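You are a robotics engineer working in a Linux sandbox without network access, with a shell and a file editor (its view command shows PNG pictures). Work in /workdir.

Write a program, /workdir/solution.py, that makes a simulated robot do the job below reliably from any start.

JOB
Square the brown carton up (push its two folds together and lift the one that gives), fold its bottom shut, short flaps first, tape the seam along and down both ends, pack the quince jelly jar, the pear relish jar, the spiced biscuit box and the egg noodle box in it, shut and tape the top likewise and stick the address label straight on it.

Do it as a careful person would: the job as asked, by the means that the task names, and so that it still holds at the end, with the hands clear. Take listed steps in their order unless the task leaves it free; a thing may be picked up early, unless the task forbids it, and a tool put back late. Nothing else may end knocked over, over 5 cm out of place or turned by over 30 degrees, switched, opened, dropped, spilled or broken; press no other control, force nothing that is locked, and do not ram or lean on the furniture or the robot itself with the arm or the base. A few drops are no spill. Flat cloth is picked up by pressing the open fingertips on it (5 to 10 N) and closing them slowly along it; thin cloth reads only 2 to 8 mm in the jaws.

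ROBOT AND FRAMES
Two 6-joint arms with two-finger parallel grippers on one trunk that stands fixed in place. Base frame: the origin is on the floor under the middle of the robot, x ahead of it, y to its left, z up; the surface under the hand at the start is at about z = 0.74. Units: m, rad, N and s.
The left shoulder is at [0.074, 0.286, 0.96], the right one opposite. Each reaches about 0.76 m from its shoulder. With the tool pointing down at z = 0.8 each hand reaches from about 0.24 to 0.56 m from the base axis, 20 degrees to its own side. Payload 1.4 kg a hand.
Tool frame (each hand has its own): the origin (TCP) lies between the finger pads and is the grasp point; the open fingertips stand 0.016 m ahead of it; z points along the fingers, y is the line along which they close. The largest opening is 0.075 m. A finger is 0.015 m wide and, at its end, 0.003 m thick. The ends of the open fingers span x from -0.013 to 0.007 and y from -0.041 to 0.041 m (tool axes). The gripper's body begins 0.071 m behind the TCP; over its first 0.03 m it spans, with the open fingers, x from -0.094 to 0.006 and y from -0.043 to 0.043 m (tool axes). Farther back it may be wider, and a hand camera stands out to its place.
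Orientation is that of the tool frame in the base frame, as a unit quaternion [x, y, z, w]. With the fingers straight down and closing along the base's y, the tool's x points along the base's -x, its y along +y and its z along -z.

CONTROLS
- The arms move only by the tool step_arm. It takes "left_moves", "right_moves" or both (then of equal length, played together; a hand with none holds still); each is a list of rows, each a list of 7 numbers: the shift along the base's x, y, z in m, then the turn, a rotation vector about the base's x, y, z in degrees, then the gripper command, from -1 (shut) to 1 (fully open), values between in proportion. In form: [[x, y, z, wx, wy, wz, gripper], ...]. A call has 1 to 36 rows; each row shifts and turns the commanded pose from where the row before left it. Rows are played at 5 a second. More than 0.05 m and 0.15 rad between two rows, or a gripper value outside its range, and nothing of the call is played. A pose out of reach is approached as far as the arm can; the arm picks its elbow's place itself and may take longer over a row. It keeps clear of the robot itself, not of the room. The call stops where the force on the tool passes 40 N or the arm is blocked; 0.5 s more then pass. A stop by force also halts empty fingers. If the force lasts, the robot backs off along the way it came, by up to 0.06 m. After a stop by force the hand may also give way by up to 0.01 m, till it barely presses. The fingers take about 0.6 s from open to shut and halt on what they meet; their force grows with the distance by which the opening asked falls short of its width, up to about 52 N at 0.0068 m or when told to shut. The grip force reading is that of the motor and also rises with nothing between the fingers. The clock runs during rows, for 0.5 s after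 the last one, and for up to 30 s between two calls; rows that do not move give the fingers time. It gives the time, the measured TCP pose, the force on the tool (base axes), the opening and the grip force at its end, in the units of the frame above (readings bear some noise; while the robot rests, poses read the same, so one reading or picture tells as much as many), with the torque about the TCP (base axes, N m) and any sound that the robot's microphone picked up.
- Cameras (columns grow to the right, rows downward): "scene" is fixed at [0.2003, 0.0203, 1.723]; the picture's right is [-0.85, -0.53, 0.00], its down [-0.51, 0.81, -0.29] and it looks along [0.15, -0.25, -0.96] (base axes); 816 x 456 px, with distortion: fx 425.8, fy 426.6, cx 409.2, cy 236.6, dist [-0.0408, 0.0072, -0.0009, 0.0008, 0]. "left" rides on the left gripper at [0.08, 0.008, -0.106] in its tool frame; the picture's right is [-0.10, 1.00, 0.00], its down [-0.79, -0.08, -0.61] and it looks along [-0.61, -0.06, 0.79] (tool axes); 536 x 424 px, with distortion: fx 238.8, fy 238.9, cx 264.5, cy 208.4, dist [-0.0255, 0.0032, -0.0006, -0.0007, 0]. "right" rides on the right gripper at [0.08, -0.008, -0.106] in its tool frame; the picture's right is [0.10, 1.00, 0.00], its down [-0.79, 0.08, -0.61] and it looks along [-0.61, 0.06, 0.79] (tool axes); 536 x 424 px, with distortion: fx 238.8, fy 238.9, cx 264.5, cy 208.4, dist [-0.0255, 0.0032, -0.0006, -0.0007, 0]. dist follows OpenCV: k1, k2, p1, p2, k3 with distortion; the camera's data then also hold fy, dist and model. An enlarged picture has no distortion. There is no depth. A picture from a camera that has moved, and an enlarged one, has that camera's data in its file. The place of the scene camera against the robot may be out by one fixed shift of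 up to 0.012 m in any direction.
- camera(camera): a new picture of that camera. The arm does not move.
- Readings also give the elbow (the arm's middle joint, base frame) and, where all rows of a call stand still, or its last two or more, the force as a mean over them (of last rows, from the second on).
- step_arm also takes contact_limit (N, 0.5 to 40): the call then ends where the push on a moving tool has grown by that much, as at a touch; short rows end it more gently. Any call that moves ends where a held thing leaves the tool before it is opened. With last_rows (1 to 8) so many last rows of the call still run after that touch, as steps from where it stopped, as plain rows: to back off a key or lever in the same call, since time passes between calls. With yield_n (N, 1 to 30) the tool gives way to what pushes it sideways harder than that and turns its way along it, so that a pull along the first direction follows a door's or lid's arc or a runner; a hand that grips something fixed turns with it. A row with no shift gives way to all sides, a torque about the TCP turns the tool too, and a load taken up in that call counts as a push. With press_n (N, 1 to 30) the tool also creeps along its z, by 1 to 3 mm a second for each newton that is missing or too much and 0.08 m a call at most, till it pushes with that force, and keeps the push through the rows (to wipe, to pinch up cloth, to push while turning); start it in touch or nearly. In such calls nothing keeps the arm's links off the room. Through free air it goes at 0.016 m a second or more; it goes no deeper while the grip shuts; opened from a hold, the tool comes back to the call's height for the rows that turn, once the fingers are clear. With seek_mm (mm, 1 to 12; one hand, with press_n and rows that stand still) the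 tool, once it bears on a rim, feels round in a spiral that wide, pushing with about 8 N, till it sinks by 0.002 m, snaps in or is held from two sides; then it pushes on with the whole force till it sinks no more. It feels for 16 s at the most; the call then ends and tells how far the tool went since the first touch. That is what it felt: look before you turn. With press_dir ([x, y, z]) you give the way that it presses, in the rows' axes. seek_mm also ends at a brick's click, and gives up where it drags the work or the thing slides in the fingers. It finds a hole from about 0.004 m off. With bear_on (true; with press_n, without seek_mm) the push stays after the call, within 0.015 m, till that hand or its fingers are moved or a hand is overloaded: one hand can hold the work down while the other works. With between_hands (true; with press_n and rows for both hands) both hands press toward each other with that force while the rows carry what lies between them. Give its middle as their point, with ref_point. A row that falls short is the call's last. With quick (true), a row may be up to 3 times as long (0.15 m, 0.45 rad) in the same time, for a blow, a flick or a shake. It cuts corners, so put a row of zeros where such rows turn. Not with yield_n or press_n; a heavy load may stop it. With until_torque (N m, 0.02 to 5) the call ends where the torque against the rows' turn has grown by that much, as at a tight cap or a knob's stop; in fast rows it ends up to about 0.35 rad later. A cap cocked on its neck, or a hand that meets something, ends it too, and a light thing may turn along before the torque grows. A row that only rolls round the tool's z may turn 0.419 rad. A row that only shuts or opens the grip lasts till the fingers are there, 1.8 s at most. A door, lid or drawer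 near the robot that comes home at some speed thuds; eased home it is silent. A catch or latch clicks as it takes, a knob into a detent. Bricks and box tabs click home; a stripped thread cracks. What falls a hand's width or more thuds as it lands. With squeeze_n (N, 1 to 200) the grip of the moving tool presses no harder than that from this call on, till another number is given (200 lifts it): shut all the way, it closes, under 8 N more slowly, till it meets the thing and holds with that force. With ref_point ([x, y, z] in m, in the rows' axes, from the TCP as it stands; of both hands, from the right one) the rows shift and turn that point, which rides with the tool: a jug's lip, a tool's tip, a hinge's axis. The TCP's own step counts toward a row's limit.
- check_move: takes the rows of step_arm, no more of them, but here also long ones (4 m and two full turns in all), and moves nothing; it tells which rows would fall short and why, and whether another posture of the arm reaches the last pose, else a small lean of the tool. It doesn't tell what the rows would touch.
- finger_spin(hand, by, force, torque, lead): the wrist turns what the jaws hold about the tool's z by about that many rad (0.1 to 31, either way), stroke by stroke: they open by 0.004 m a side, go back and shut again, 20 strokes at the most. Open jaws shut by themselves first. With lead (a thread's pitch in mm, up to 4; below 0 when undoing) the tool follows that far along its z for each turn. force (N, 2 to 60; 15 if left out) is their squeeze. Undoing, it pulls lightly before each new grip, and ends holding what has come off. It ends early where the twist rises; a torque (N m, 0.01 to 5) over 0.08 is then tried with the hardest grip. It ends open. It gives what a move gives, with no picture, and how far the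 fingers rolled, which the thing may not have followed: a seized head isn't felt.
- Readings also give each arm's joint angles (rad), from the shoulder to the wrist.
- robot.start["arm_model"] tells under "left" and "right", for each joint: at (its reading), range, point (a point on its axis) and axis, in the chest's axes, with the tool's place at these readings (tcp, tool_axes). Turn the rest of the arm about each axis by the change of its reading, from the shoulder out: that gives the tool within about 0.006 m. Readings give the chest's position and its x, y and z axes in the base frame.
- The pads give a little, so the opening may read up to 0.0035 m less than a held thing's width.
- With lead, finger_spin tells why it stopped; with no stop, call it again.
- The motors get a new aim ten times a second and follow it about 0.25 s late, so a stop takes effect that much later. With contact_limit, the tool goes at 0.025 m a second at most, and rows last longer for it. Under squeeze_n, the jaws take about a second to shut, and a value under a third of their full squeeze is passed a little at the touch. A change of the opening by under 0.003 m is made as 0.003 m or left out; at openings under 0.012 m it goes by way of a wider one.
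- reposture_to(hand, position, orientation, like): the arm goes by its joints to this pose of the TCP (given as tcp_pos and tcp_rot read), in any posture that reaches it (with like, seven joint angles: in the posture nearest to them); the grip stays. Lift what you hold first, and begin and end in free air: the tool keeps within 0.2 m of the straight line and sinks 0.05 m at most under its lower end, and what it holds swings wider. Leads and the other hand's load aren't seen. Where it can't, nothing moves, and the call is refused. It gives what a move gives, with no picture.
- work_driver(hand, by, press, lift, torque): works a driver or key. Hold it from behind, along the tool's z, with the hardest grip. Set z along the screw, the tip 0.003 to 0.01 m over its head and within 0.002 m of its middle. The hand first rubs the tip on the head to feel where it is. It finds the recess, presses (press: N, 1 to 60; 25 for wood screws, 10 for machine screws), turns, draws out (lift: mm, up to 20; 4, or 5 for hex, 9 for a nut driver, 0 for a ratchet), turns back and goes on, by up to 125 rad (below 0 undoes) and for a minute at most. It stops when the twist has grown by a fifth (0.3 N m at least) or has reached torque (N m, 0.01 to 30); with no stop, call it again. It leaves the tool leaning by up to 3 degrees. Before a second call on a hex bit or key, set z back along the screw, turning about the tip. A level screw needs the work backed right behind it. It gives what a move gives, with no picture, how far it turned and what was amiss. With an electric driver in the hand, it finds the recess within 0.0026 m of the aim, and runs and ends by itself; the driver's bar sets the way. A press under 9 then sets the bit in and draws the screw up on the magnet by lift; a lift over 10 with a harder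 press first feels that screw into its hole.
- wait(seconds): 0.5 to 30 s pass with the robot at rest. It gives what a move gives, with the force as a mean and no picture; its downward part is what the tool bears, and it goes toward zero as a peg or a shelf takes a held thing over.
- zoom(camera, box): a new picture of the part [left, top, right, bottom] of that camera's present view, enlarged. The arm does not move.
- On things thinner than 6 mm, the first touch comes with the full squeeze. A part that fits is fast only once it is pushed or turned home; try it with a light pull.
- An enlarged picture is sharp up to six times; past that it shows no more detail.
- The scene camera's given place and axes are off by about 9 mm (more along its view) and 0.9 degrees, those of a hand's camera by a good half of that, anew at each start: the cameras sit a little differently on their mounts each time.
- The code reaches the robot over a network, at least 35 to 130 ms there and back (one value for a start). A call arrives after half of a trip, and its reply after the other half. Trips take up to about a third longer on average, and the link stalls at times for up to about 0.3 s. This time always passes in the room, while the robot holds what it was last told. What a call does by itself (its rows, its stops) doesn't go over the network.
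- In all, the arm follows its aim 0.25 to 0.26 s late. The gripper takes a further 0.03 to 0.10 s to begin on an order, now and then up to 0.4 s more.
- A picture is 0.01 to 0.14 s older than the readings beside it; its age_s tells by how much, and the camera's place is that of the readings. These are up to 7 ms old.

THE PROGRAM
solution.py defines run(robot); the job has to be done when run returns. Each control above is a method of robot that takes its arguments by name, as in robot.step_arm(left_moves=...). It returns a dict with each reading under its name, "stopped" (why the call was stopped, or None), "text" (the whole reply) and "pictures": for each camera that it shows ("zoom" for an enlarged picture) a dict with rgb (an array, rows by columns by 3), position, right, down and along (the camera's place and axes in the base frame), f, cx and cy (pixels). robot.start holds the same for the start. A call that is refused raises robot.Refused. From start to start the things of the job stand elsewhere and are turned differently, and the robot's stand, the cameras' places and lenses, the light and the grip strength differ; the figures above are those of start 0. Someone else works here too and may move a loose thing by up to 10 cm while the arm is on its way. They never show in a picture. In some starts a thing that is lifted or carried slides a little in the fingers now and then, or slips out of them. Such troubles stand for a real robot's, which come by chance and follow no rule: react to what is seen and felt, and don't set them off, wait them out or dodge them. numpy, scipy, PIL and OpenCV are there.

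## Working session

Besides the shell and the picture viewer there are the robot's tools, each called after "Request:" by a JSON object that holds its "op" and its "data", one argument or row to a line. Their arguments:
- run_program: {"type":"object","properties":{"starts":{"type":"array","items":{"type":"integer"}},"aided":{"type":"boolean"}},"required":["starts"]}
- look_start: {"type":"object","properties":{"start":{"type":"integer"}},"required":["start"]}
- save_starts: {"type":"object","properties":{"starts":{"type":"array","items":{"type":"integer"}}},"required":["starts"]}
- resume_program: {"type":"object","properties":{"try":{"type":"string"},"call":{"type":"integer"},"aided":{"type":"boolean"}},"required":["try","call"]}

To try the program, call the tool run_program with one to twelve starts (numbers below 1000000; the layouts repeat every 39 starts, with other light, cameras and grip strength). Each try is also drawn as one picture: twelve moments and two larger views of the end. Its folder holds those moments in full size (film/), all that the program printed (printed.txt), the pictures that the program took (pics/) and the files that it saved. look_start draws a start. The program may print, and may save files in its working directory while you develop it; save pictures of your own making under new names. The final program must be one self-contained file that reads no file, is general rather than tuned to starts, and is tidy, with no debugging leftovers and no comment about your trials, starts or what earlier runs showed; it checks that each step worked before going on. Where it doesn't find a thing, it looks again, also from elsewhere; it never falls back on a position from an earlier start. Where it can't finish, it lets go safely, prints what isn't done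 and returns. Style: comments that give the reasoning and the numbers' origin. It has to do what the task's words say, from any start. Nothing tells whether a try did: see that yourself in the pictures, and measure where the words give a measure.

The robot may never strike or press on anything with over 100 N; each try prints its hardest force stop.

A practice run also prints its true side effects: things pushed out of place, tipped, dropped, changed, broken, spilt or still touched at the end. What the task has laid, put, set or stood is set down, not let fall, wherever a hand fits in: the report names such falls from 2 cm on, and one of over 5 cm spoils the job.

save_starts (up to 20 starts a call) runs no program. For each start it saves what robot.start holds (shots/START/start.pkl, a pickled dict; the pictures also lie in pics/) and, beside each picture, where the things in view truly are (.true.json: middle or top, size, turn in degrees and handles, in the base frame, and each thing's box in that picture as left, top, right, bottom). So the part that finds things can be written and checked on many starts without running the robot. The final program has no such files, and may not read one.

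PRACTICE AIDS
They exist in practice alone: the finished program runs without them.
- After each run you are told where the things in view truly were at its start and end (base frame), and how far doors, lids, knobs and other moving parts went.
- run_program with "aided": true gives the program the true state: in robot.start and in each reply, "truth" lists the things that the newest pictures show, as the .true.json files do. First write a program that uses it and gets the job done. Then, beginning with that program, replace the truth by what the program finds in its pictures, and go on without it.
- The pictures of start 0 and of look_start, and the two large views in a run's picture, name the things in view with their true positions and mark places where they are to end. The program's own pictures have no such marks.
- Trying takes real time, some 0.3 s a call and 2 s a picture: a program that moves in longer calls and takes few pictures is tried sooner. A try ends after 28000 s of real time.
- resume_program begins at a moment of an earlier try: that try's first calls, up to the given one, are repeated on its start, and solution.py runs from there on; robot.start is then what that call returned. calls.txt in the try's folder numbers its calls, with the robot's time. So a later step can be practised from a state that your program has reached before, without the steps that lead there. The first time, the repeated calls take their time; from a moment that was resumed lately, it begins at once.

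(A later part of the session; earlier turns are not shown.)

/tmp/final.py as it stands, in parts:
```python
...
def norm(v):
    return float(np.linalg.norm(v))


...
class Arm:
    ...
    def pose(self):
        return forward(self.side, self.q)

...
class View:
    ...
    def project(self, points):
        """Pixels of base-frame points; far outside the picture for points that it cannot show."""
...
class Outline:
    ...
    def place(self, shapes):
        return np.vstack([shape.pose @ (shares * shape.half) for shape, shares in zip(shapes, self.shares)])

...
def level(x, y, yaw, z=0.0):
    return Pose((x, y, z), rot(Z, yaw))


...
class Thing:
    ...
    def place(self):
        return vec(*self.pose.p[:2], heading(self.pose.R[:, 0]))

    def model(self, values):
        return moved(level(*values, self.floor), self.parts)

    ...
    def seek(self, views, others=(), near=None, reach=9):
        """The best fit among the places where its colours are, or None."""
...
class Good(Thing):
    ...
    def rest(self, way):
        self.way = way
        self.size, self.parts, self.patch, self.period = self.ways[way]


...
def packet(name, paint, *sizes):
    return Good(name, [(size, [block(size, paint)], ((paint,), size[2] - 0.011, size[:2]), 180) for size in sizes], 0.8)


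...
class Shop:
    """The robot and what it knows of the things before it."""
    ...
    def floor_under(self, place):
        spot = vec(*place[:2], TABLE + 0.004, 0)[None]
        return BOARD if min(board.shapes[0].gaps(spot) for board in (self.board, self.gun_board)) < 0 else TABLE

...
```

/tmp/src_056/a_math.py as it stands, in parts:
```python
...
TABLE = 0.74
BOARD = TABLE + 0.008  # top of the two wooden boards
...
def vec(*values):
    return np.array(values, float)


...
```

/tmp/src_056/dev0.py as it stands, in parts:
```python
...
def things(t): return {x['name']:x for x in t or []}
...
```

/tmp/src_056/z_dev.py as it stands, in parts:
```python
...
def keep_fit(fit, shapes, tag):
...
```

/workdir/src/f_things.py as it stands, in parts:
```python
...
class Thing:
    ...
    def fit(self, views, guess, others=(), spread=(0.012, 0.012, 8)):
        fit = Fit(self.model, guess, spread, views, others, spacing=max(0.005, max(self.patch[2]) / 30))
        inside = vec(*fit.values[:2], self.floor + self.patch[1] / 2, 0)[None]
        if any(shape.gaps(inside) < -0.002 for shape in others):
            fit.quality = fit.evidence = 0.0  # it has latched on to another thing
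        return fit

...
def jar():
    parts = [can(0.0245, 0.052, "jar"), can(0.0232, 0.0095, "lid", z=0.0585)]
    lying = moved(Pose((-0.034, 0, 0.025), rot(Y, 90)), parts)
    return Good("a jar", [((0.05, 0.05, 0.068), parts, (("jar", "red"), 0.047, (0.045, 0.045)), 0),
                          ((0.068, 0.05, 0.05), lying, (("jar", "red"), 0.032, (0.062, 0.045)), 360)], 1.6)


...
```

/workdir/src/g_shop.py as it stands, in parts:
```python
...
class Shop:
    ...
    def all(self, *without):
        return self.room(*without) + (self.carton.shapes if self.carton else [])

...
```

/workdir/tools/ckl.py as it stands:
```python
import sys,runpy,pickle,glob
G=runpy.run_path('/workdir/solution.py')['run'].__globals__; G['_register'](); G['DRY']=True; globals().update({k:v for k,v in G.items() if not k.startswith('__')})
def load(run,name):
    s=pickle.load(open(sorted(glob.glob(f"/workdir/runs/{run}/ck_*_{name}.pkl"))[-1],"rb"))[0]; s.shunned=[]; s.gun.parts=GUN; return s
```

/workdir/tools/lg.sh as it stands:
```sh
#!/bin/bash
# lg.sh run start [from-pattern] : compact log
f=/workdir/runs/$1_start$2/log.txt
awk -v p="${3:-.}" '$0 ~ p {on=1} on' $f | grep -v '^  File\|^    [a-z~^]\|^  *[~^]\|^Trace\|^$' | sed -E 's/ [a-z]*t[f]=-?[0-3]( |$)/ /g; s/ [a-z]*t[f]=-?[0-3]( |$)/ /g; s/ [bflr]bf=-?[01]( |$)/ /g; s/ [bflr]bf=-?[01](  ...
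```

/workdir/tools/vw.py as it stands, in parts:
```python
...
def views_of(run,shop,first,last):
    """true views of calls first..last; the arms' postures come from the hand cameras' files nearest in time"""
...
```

```bash
cd /workdir; export OMP_NUM_THREADS=1; W=170 tools/lg.sh 056 94 "ck find_goods" | head -60; awk '$1>=755 && $1<=800' runs/056_start94/calls.txt | tr '\n' ';'
```

```text
[651 1078s] == ck find_goods
[651 1078s] direct a jar 1.16
[654 1086s] FIND a jar q=0.58 [0.386 0.028 0. ] moved [2. 1. 0.] <pick_up:2029>
[663 1096s] NOTE grip l: F=[0.1 0.2 -0.3] err=[-1. -2. 1.] w=0.0749 r: F=[0.1 -0.1 0.5] err=[1. -0. -1.] w=0.0497 C=[0.412, -0.212, 0.792] yaw=2 tilt=90 fbf=90 lbf=90 lw=
[665 1099s] choose r 1.40 #2/3 az=-18 tilt=17 x=[-0. 1. -0.1] 0.0s <put_in:2494>
[666 1103s] STOP stopped in row 11 (right hand): the held thing left the tool; the commanded pose is now the measured one <go:1348 put_in:2495>
[666 1103s] TROUBLE grip is None else {arm: grip}) | ~~~~~~~~~~~~~^^^^^^^^^^^^^^^^^^^^^^^^^^^^^^^^^^^^^^^^^^^^^^^^^^^^^^^^^^ | File "solution.py", line 352, in play | rai
[667 1103s] NOTE trouble l: F=[-0. -0. -0.] err=[0. 0. 0.] w=0.0749 r: F=[0. -0. -0.] err=[0. 0. 0.] w=0.0140 C=[0.412, -0.212, 0.792] yaw=2 tilt=90 fbf=90 lbf=90 lw=87
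[669 1106s] AIM left [0. 0. 0. 0.1 -0.3 -0. ] time_s: 1105.5 left_tcp_pos: [0.1959, 0.496, 1.04] left_tcp_rot: [-0.459, 0.878, 0.063, 0.121] left_
[671 1108s] AIM right [-0. -0.9 -0. -0.8 -0. 0. ] time_s: 1107.7 left_tcp_pos: [0.1975, 0.4973, 1.0379] left_tcp_rot: [-0.458, 0.878, 0.063, 0.119] le
[674 1113s] SEE q=0.62 n=2 0s d=[-0. -0.] p=[0.411 -0.271 0.843] yaw=-176.5 skew=-3.0 folds=[0, 1, 0, 3] | C=[0.412, -0.212, 0.792] yaw=2 tilt=90 bbf=90 lbf=90 lw=87 <tak
[674 1113s] choose l 1.40 #34/60 az=-58 tilt=60 x=[-0.3 0.4 -0.9] 0.0s <face:1388>
[678 1119s] SEE q=0.54 n=3 0s d=[-2. -1.] p=[0.41 -0.272 0.843] yaw=-176.1 skew=-3.0 folds=[-2, 3, 0, 4] | C=[0.412, -0.212, 0.792] yaw=2 tilt=90 fbf=90 lbf=90 lw=87 <tak
[679 1119s] FIND the biscuit box q=0.71 [0.468 0.033 92.175] moved [-0. -0. 0.] <find_goods:2540>
[681 1119s] FIND the noodle box q=0.60 [0.471 -0.076 92.286] moved [1. 0. -0.] <find_goods:2540>
[682 1119s] FIND a jar q=0.62 [0.387 -0.068 0. ] moved [0. -0. 0.] <find_goods:2540>
[683 1119s] FIND a jar q=0.63 [0.387 -0.068 0. ] moved [-11. -30. 61.] <find_goods:2540>
[686 1129s] direct the noodle box 1.09
[689 1136s] FIND the noodle box q=0.61 [0.471 -0.077 91.867] moved [1. -1. -0.] <pick_up:2029>
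[700 1148s] NOTE grip l: F=[0.3 0.3 -2.6] err=[-1. 0. 3.] w=0.0749 r: F=[-0.1 -0.2 2. ] err=[-3. -0. -4.] w=0.0585 C=[0.412, -0.212, 0.792] yaw=2 tilt=90 bbf=90 fbf=90 lb
[702 1151s] choose r 1.40 #2/3 az=-17 tilt=17 x=[-0. 1. -0.1] 0.0s <put_in:2494>
[705 1156s] HELD q=0.68 n=2 slid=[-0.6 10.3 -1. ] +-[1.4 2. 1.6] w=0.0585 F=[-0.4 -0.1 1.2] <_held:2965>
[707 1156s] SEE q=0.50 n=2 0s d=[1. -2.] p=[0.41 -0.274 0.843] yaw=-176.4 skew=-3.0 folds=[-2, 3, 0, 5] | C=[0.412, -0.212, 0.792] yaw=2 tilt=90 fbf=90 lw=87 rbf=90 <put_
[712 1164s] NOTE in l: F=[0.3 0.3 -2.8] err=[-1. 1. 3.] w=0.0749 r: F=[0.2 0. -1.2] err=[1. 1. 1.] w=0.0585 C=[0.412, -0.212, 0.792] yaw=2 tilt=90 bbf=90 fbf=90 lbf=90 rb
[715 1167s] NOTE left l: F=[0.3 0.3 -2.8] err=[-1. 1. 3.] w=0.0749 r: F=[0.4 0.2 -2.3] err=[1. 1. 4.] w=0.0686 C=[0.412, -0.212, 0.792] yaw=2 tilt=90 bbf=90 fbf=90 lbf=90
[716 1170s] == ck pack_next
[716 1170s] direct a jar 1.01
[720 1180s] FIND a jar q=0.69 [0.39 -0.068 0. ] moved [3. -0. 0.] <pick_up:2029>
[731 1192s] NOTE grip l: F=[0.3 0.3 -2.8] err=[-1. 1. 3.] w=0.0749 r: F=[0.1 -0.2 0. ] err=[1. 1. -0.] w=0.0493 C=[0.412, -0.212, 0.792] yaw=2 tilt=90 fbf=90 lbf=90 lw=87
[733 1195s] choose r 1.40 #2/3 az=25 tilt=17 x=[0.1 -1. -0.1] 0.0s <put_in:2494>
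[736 1199s] HELD q=0.70 n=2 slid=[1.5 0.8 -1.4] +-[1.2 1.7 1.7] w=0.0493 F=[0.1 0.1 -0.3] <_held:2965>
[738 1199s] SEE q=0.57 n=2 0s d=[-0. 3.] p=[0.41 -0.271 0.843] yaw=-176.5 skew=-3.0 folds=[-2, 3, 0, 3] | C=[0.412, -0.212, 0.792] yaw=2 tilt=90 bbf=90 lbf=90 lw=87 <put_
[743 1206s] NOTE in l: F=[0.3 0.3 -3. ] err=[-1. 0. 4.] w=0.0749 r: F=[-0.1 0. 0.7] err=[1. -0. -1.] w=0.0493 C=[0.412, -0.212, 0.792] yaw=2 tilt=90 bbf=90 fbf=90 lbf=90 
[746 1210s] NOTE left l: F=[0.3 0.3 -3. ] err=[-1. 0. 4.] w=0.0749 r: F=[0. -0.2 0.3] err=[0. 0. -1.] w=0.0583 C=[0.41, -0.214, 0.792] yaw=1 tilt=90 bbf=90 fbf=90 lbf=90 
[747 1214s] == ck pack_next
[747 1214s] direct a jar 1.3
[750 1219s] choose r 1.40 #15/60 az=15 tilt=30 x=[0.3 -1. -0. ] 0.0s <face:1388>
[753 1223s] choose r 1.40 #52/60 az=30 tilt=30 x=[-0.7 -0.4 -0.5] 0.0s <face:1388>
[756 1227s] choose r 1.40 #0/60 az=40 tilt=15 x=[0.6 -0.8 -0. ] 0.0s <face:1388>
[759 1232s] TROUBLE nd(thing, arm): | ~~~~~~~~~^^^^^^^^^^^^ | File "solution.py", line 2955, in _find | before = thing.place; r = _find0(self, thing, *a) | ~~~~~~^^^^^^^^
[760 1232s] NOTE trouble l: F=[0.3 0.3 -3. ] err=[-1. 0. 4.] w=0.0749 r: F=[0. -0.1 0.2] err=[1. 1. -1.] w=0.0733 C=[0.41, -0.214, 0.792] yaw=1 tilt=90 fbf=90 lbf=90 lw=8
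[765 1242s] SEE q=0.65 n=2 0s d=[-2. -3.] p=[0.408 -0.274 0.843] yaw=-177.9 skew=-3.0 folds=[-1, 1, 0, 3] | C=[0.41, -0.214, 0.792] yaw=1 tilt=90 bbf=90 lbf=90 lw=87 <tak
[765 1242s] choose l 1.40 #34/60 az=-59 tilt=60 x=[-0.3 0.4 -0.9] 0.0s <face:1388>
[769 1249s] SEE q=0.56 n=3 0s d=[-2. -1.] p=[0.407 -0.274 0.843] yaw=-177.7 skew=-3.0 folds=[-2, 2, 0, 4] | C=[0.41, -0.214, 0.792] yaw=1 tilt=90 fbf=90 lbf=90 lw=87 <tak
[770 1249s] FIND the biscuit box q=0.69 [0.468 0.033 92.175] moved [0. 0. -0.] <find_goods:2540>
[771 1249s] choose l 1.40 #28/60 az=-48 tilt=30 x=[-0.6 0.6 -0.5] 0.0s <face:1388>
[774 1252s] choose l 1.40 #52/60 az=-53 tilt=30 x=[-0.5 0.7 -0.5] 0.0s <face:1388>
[777 1254s] choose l 1.40 #4/60 az=-43 tilt=30 x=[-0.6 0.6 -0.5] 0.0s <face:1388>
[780 1256s] TROUBLE (good, shop.left) | ~~~~~~~~~^^^^^^^^^^^^^^^^^ | File "solution.py", line 2955, in _find | before = thing.place; r = _find0(self, thing, *a) | ~~~~~~^
[781 1256s] NOTE trouble l: F=[0.1 -0.1 0.1] err=[1. 0. -1.] w=0.0749 r: F=[-0.2 0. -0.1] err=[1. 0. 1.] w=0.0733 C=[0.41, -0.214, 0.792] yaw=1 tilt=90 fbf=90 lbf=90 lw=8
[786 1265s] SEE q=0.64 n=2 0s d=[1. 1.] p=[0.408 -0.273 0.843] yaw=-177.9 skew=-3.0 folds=[-1, 1, 0, 2] | C=[0.41, -0.214, 0.792] yaw=1 tilt=90 bbf=90 lbf=90 lw=87 <take_
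[786 1265s] choose l 1.40 #34/60 az=-59 tilt=60 x=[-0.3 0.4 -0.9] 0.0s <face:1388>
[790 1271s] SEE q=0.56 n=3 0s d=[-1. 0.] p=[0.407 -0.273 0.843] yaw=-177.6 skew=-3.0 folds=[-1, 2, 0, 3] | C=[0.41, -0.214, 0.792] yaw=1 tilt=90 fbf=90 lbf=90 lw=87 <take
[791 1271s] FIND the biscuit box q=0.69 [0.469 0.033 92.176] moved [0. 0. 0.] <find_goods:2540>
[792 1271s] choose l 1.40 #28/60 az=-48 tilt=30 x=[-0.6 0.6 -0.5] 0.0s <face:1388>
[795 1274s] choose l 1.40 #52/60 az=-53 tilt=30 x=[-0.5 0.7 -0.5] 0.0s <face:1388>
[798 1276s] choose l 1.40 #4/60 az=-43 tilt=30 x=[-0.6 0.6 -0.5] 0.0s <face:1388>
[801 1279s] TROUBLE (good, shop.left) | ~~~~~~~~~^^^^^^^^^^^^^^^^^ | File "solution.py", line 2955, in _find | before = thing.place; r = _find0(self, thing, *a) | ~~~~~~^
[802 1279s] NOTE trouble l: F=[0.4 -0.3 -0.6] err=[-1. 0. 1.] w=0.0749 r: F=[-0. 0.2 1.2] err=[-1. 1. -2.] w=0.0733 C=[0.41, -0.214, 0.792] yaw=1 tilt=90 fbf=90 lbf=90 lw
[807 1288s] SEE q=0.66 n=2 0s d=[0. 1.] p=[0.407 -0.272 0.843] yaw=-177.7 skew=-3.0 folds=[-1, 1, 1, 2] | C=[0.41, -0.214, 0.792] yaw=1 tilt=90 bbf=90 lbf=90 lw=87 <take_
755 1227.0 s zoom;756 1227.1 s camera;757 1231.7 s step_arm;758 1231.8 s zoom;759 1231.9 s camera;760 1232.8 s zoom;761 1234.4 s step_arm;762 1235.9 s step_arm;763 1242.3 s step_arm;764 1242.4 s zoom;765 1242.5 s camera;766 1248.8 s step_arm;767 1248.8 s zoom;768 1248.9 s camera;769 1249.0 s camera;770 1249.3 s zoom;771 1249.5 s zoom;772 1251.9 s step_arm;773 1252.0 s zoom;774 1252.1 s camera;775 1253.9 s step_arm;776 1253.9 s zoom;777 1254.0 s camera;778 1256.3 s step_arm;779 1256.4 s zoom;780 1256.5 s camera;781 1257.3 s zoom;782 1258.9 s step_arm;783 1263.6 s step_arm;784 1265.0 s step_arm;785 1265.1 s zoom;786 1265.2 s camera;787 1271.4 s step_arm;788 1271.5 s zoom;789 1271.6 s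 camera;790 1271.7 s camera;791 1272.0 s zoom;792 1272.1 s zoom;793 1274.5 s step_arm;794 1274.6 s zoom;795 1274.7 s camera;796 1276.5 s step_arm;797 1276.6 s zoom;798 1276.7 s camera;799 1279.0 s step_arm;800 1279.0 s zoom;
```

```bash
cd /workdir; export OMP_NUM_THREADS=1; cat > /tmp/t94.py <<'EOF'
exec(open('/workdir/tools/vw.py').read())
import time
s=pickle.load(open(glob.glob('/workdir/runs/056_start94/ck_0747*')[0],'rb'))[0]; s.shunned=[]
new=Shop.__new__(Shop)
goods=[packet("the biscuit box", "teal", (0.075, 0.048, 0.056), (0.075, 0.056, 0.048), (0.056, 0.048, 0.075)),packet("the noodle box", "purple", (0.06, 0.044, 0.066), (0.066, 0.06, 0.044), (0.066, 0.044, 0.06)),jar(),jar()]
for g,o in zip(goods,s.goods): g.pose,g.floor=o.pose,o.floor; print(g.name,None if o.pose is None else o.place)
s.goods=goods; s.things[:4]=goods
for t in s.things: t.dropped=False
views=views_of('056_start94',s,771,780); print(len(views))
good=[g for g in goods[2:] if g.pose][0]; good.pose=level(0.398,-0.038,0,BOARD)
before,others=good.place,s.all(good)
for way,good.floor in itertools.product(range(len(good.ways)),(BOARD,TABLE)):
    good.rest(way); t=time.time(); fit=good.seek(views,others,before,0.5)
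    print(way,good.floor,fit and (round(fit.quality,2),round(fit.evidence,1),fit.values.round(3),fit.doubt.round(4),s.floor_under(fit.values)),round(time.time()-t,1))
    if fit and way==1 and good.floor==BOARD:
        os.chdir('/tmp'); G['PX']=type('P',(),{'n':0}); keep_fit(fit,good.model(fit.values),'lying')
b=goods[0]
for way in range(3):
    b.rest(way); fit=b.seek(views,s.all(b,good),b.place,0.5); print('biscuit',way,fit and (round(fit.quality,2),round(fit.evidence,1),fit.values.round(3)))
EOF
python3 /tmp/t94.py; cp /tmp/k0000_lying.jpg view/m.jpg
```

```text
the biscuit box [ 0.4683  0.0327 92.1749]
the noodle box None
a jar None
a jar [ 0.3867 -0.0678  0.    ]
7
0 0.748 (0.21, np.float64(0.0), array([0.41 , 0.015, 0.045]), array([0.0008, 0.0007, 8.    ]), 0.748) 0.6
0 0.74 (0.27, np.float64(0.1), array([ 0.406,  0.023, -0.102]), array([0.0008, 0.0008, 8.    ]), 0.748) 0.6
1 0.748 (0.29, np.float64(0.1), array([ 0.402,  0.005, 77.672]), array([0.0008, 0.0005, 1.4622]), 0.748) 1.2
1 0.74 (0.3, np.float64(0.1), array([ 0.403,  0.004, 78.405]), array([0.0008, 0.0005, 1.3884]), 0.748) 1.1
biscuit 0 (0.53, np.float64(0.5), array([ 0.468,  0.033, 91.864]))
biscuit 1 (0.45, np.float64(0.4), array([ 0.472,  0.032, 91.833]))
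biscuit 2 (0.35, np.float64(0.2), array([ 0.465,  0.041, 91.351]))
```

View /workdir/view/m.jpg

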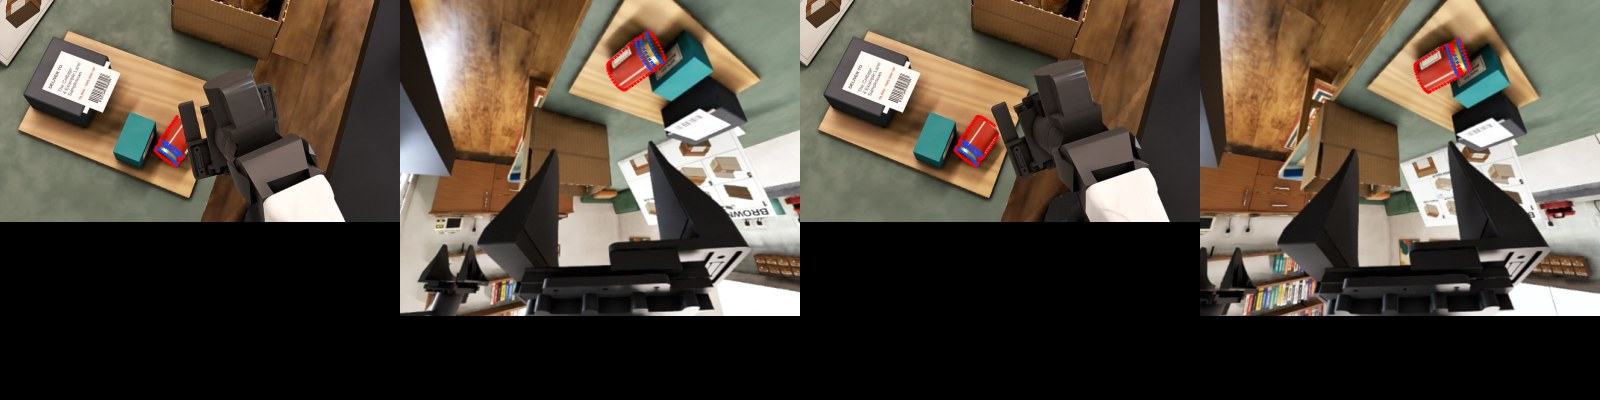

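```bash
cd /workdir; export OMP_NUM_THREADS=1; sed -n 1,218p src/e_sight.py
```

```text
# ---------------------------------------------------------------- seeing
# Every thing has a model of boxes and cans. It is first sought by its colour in a map of the
# table, and its edges are then fitted to those in the pictures of any or all of the cameras.

def tints(rgb):
    """ln(red / green), ln(blue / green) and ln(green); shade changes little but the last."""
    red, green, blue = np.moveaxis(np.log(rgb.astype(np.float32) + 8), -1, 0)
    return np.stack([red - green, blue - green, green], -1)


# Ranges of the three tints, wide enough for sun, shade and the cameras' colour casts.
PAINTS = {
    "table": ((-0.3, 0.07), (-0.45, -0.07), (3.2, 5.6)),
    "tan": ((0.09, 0.75), (-0.95, -0.2), (3.0, 9)),
    "jar": ((0.05, 9), (-9, -0.65), (0, 9)),
    "red": ((0.85, 9), (-9, 0.1), (0, 9)),
    "card": ((-0.02, 0.2), (-0.28, 0.1), (4.4, 9)),
    "lid": ((-0.04, 0.7), (-9, 0.04), (2.5, 9)),
    "teal": ((-9, -0.35), (-0.55, 0.2), (2.4, 9)),
    "purple": ((0.2, 9), (0.3, 9), (0, 9)),
    "blue": ((-1.2, -0.02), (0.08, 9), (2.9, 9)),
    "orange": ((0.04, 1.2), (-9, -0.12), (3.0, 9)),
    "white": ((-0.08, 0.16), (-0.18, 0.15), (5.0, 9)),
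    "black": ((-0.2, 0.3), (-0.3, 0.3), (0, 4.65)),
    "glare": ((-0.1, 0.2), (-0.3, 0.2), (5.3, 9)),
}


def painted(colours, paint):
    """How surely (0 to 1) tints are of a paint."""
    if paint == "not table":
        return 1 - painted(colours, "table")
    if paint.startswith("glossy "):
        return np.maximum(painted(colours, paint.split()[1]), painted(colours, "glare"))
    low, high = np.array(PAINTS[paint], np.float32).T
    inside = np.minimum(colours - low, high - colours) / np.float32([0.05, 0.08, 0.3])
    return np.clip(0.5 + inside, 0, 1).prod(-1)


def colours_at(view, pixels):
    return tints(cv2.remap(view.rgb, pixels.astype(np.float32), None, cv2.INTER_LINEAR, borderMode=cv2.BORDER_REPLICATE))


def visible(view, points, others=()):
    """Which points are in the picture and hidden neither by an arm nor by the shapes others."""
    pixels = view.project(points)
    shown = ((pixels > 2) & (pixels < np.subtract(view.size, 3))).all(1)
    away = points[shown] - view.pose.p
    depth = np.linalg.norm(away, axis=1)
    rays = away / depth[:, None]
    to_balls = view.blockers[:, :3] - view.pose.p
    along = rays @ to_balls.T
    free = ~((along > 0) & (along < depth[:, None])
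             & ((to_balls ** 2).sum(1) - along ** 2 < view.blockers[:, 3] ** 2)).any(1)
    for shape in others:
        free &= shape.cast(view.pose.p, rays)[0] > depth - 0.006
    shown[shown] = free & (rays @ view.pose.R[:, 2] > 0.3)
    return shown


CELL = 0.005
MAP = np.stack(np.meshgrid(np.arange(0.1, 0.95, CELL), np.arange(-0.95, 0.55, CELL), indexing="ij"), -1)


def colour_map(views, paints, height):
    """For each cell of the map, at a height, the share of the views that show one of the paints."""
    points = np.dstack([MAP, np.full(MAP.shape[:2], height)])
    total, count = np.zeros(MAP.shape[:2]), np.full(MAP.shape[:2], 0.3)
    for view in views:
        shown = visible(view, points[::2, ::2].reshape(-1, 3)).reshape(points[::2, ::2].shape[:2])
        shown = np.kron(shown, np.ones((2, 2)))[:len(MAP), :MAP.shape[1]] * (1 if view.arm else 2)
        colours = colours_at(view, view.project(points))
        total += shown * np.max([painted(colours, paint) for paint in paints], 0)
        count += shown
    return (total / count).astype(np.float32)


def patches(shares, size, yaws, near=None, reach=9, count=4):
    """The (x, y, yaw) at which a rectangle best covers a patch of a map and nothing around it."""
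    cells = np.arange(-int(norm(size) / 2 / CELL) - 5, int(norm(size) / 2 / CELL) + 6) * CELL
    grid = np.stack(np.meshgrid(cells, cells, indexing="ij"), -1)
    scores = []
    for yaw in yaws:
        beyond = (np.abs(grid @ rot(Z, yaw)[:2, :2]) - np.divide(size, 2)).max(-1)
        inside, ring = beyond < 0, (beyond > 0.004) & (beyond < 0.022)
        scores.append(cv2.filter2D(shares, -1, inside / inside.sum() - 0.7 * ring / ring.sum()))
    scores, found = np.array(scores), []
    if near is not None:
        scores[:, np.linalg.norm(MAP - near[:2], axis=-1) > reach] = -9
    for _ in range(count):
        k, i, j = np.unravel_index(scores.argmax(), scores.shape)
        if scores[k, i, j] > 0.15:
            found.append(vec(*MAP[i, j], yaws[k]))
        scores[:, np.linalg.norm(MAP - MAP[i, j], axis=-1) < min(0.04, 0.8 * min(size))] = -9
    return found


def border(shares, width, nearest, farthest):
    """The (x, y, yaw) of the line, about along y, behind which the shares rise the most, and by how much."""
    grid = np.stack(np.meshgrid(np.arange(-0.08, 0.081, CELL), np.arange(-width / 2, width / 2, CELL), indexing="ij"), -1)
    found = []
    for yaw in np.arange(-6, 6.1, 0.5):
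        behind = grid @ vec(cos(yaw), sin(yaw))
        kernel = np.clip(behind / CELL, -1, 1) * (np.abs(behind) < 0.02)
        rise = cv2.filter2D(shares, -1, 2 * kernel / np.abs(kernel).sum(), borderType=cv2.BORDER_CONSTANT)
        rise[(MAP[..., 0] < nearest) | (MAP[..., 0] > farthest)] = 0
        found.append(((*MAP.reshape(-1, 2)[rise.argmax()], yaw), rise.max()))
    return max(found, key=lambda f: f[1])


class Outline:
    """The edges of a model that one view can show, and the picture's edges across each of them."""

    STEP = 0.0005

    def __init__(self, view, shapes, others, spacing):
        self.view, eye = view, view.pose.p
        edges = [shape.edges(eye, spacing) for shape in shapes]
        self.shares = [shares for shares, _ in edges]
        points, along = self.place(shapes), np.vstack([along for _, along in edges])
        depth = np.linalg.norm(points - eye, axis=1)
        side = np.cross((points - eye) / depth[:, None], along)
        length = np.linalg.norm(side, axis=1)
        side /= length[:, None] + 1e-9
        # A ray on either side of an edge tells if it is an outline, a crease, or hidden.
        hits = []
        for sign in (-1, 1):
            rays = (points + 0.0005 * sign * side - eye) / depth[:, None]
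            depths, normals = map(np.array, zip(*(shape.cast(eye, rays) for shape in shapes)))
            first, each = depths.argmin(0), np.arange(len(rays))
            hits.append((depths[first, each] - depth, normals[first, each], first))
        (gap_a, normal_a, part_a), (gap_b, normal_b, part_b) = hits
        paints = np.array([shape.paint or "" for shape in shapes])
        smooth = ((np.maximum(gap_a, gap_b) < 0.007) & ((normal_a * normal_b).sum(1) > 0.9)
                  & (paints[part_a] == paints[part_b]))
        paints = paints[np.where(gap_a < gap_b, part_a, part_b)]
        self.kept = ((np.abs(np.minimum(gap_a, gap_b)) < 0.007) & ~smooth & (length > 0.25) & (paints != "")
                     & visible(view, points, others))
        rim = np.maximum(gap_a, gap_b) > 1
        self.side = (side * np.where(gap_a < gap_b, 1, -1)[:, None])[self.kept]
        self.points, self.along, self.paints, self.rim = (a[self.kept] for a in (points, along, paints, rim))
        self.weights = np.where(rim, 1, 0.5)[self.kept] * length[self.kept]
        self.pixel = float(np.median(depth)) / view.f

    def place(self, shapes):
        return np.vstack([shape.pose @ (shares * shape.half) for shape, shares in zip(shapes, self.shares)])

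    def profiles(self, reach, blur):
        """For each point, how well an edge of the picture fits at each offset across the outline."""
        view, count = self.view, round(reach / self.STEP)
        pixels = view.project(self.points)
        across = (view.project(self.points + self.STEP * self.side) - pixels)[:, None] * np.arange(-count, count + 1)[:, None]
        colours = np.mean([colours_at(view, view.project(self.points + slide * self.along)[:, None] + across)
                           for slide in (-0.002, -0.0007, 0.0007, 0.002)], 0)
        half = max(1, round(self.pixel / self.STEP))
        change = np.roll(colours, half, 1) - np.roll(colours, -half, 1)
        strength = cv2.blur((change ** 2 * np.float32([3, 3, 1])).sum(-1), (half | 1, 1))
        peaks = (strength >= np.roll(strength, 1, 1)) & (strength > np.roll(strength, -1, 1))
        peaks[:, :half + 1] = peaks[:, -half - 1:] = False
        own = np.zeros(strength.shape, np.float32)
        for paint in set(self.paints):
            own[self.paints == paint] = painted(colours[self.paints == paint], paint)
        inner, outer = np.roll(own, 2 * half + 1, 1), np.roll(own, -2 * half - 1, 1)
        fitting = peaks * strength / (strength + 0.02) * (0.15 + 0.85 * inner) * (1 - 0.35 * outer * self.rim[:, None])
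        width = math.hypot(blur, 0.6 * self.pixel) / self.STEP
        bell = np.exp(-0.5 * (np.arange(-int(3 * width), int(3 * width) + 1) / width) ** 2)
        spread = fitting * 0
        for offset, height in enumerate(bell, -int(3 * width)):
            spread = np.maximum(spread, height * np.roll(fitting, offset, 1))
        return spread


class Fit:
    """The values at which model(values), a list of shapes, best fits the views' edges.

    spread is how far each value may be from the guess. quality is the share of the model's
    visible edges that were found, evidence their length beyond what chance would give, and doubt
    how far each value could still be out."""

    def __init__(self, model, guess, spread, views, others=(), spacing=0.008):
        guess, spread = np.array(guess, float), np.array(spread, float)
        self.values, self.quality, self.evidence, self.doubt = guess, 0.0, 0.0, spread
        chance = np.random.default_rng(0)
        for share, blur in ((1, 0.003), (0.35, 0.0016), (0.12, 0.0009)):
            shapes = model(self.values)
            self.outlines = [o for o in (Outline(view, shapes, others, spacing) for view in views) if len(o.points) > 5]
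            if not self.outlines:
                return
            nudged = [model(self.values + 0.01 * step) for step in np.diag(spread)]
            slopes = np.vstack([np.transpose([((o.place(n)[o.kept] - o.points) * o.side).sum(1) / 0.01 for n in nudged])
                                for o in self.outlines])
            reach = min(0.07, 0.007 + 2.2 * share * np.linalg.norm(slopes, axis=1).max())
            profiles = np.vstack([o.profiles(reach, blur) for o in self.outlines])
            weights = np.concatenate([o.weights / math.sqrt(1 + o.pixel / 0.001) for o in self.outlines])
            length, weights = weights.sum() * spacing, weights / weights.sum()
            rows, so_far = np.arange(len(profiles)), (self.values - guess) / spread

            def found(steps):
                columns = np.rint(steps @ slopes.T / Outline.STEP).astype(int) + profiles.shape[1] // 2
                return profiles[rows, np.clip(columns, 0, profiles.shape[1] - 1)]

            # Random search, narrowing on the best few; a slight pull keeps unseen values at the guess.
            steps = chance.normal(size=(int(2500 * share), len(guess))) * share
            steps[0] = 0
            for scale in share * 0.6 * 0.68 ** np.arange(9):
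                scores = found(steps) @ weights - 0.003 * ((steps + so_far) ** 2).sum(1)
                best = steps[np.argsort(-scores)[:12]]
                jitter = chance.normal(size=(30, 12, len(guess))) * (chance.random((30, 12, len(guess))) < 0.55)
                steps = np.vstack([best, *(best + scale * jitter)])
            self.values = self.values + best[0] * spread
        support = found(best[:1])[0] * weights
        self.quality = float(support.sum())
        self.evidence = length * (self.quality - 0.2)
        # Each 3 cm of edge that was found counts as one measurement good to 1.5 mm.
        knowledge = (slopes.T * support) @ slopes * length / 0.03 / 0.0015 ** 2
        self.doubt = spread * np.sqrt(np.diag(np.linalg.inv(knowledge + np.eye(len(guess)))))
```

```bash
cd /workdir; export OMP_NUM_THREADS=1; cat >> /tmp/t94.py <<'EOF'
good.rest(1); good.floor=BOARD; b.rest(0); fit=good.seek(views,s.all(good),before,0.5); shapes=good.model(fit.values); tiles=[]
for o in fit.outlines:
    v=o.view; c=v.project(vec(*fit.values[:2],0.775)); h=0.06*v.f/norm(v.pose.p-vec(*fit.values[:2],0.775)); k=150/h
    M=np.array([[k,0,150-k*c[0]],[0,k,150-k*c[1]]]); img=cv2.warpAffine(v.rgb,M,(300,300),flags=cv2.INTER_CUBIC)
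    for p,r in zip(v.project(o.place(shapes)[o.kept]),o.rim):
        cv2.circle(img,tuple((M@np.r_[p,1]).round().astype(int)),2,(0,255,0) if r else (0,80,255),-1)
    tiles.append(img)
while len(tiles)%4: tiles.append(tiles[0]*0)
cv2.imwrite('/workdir/view/m.png',np.vstack([np.hstack(tiles[i:i+4]) for i in range(0,len(tiles),4)])[...,::-1])
EOF
python3 /tmp/t94.py >/dev/null
```

```text
(no output)
```

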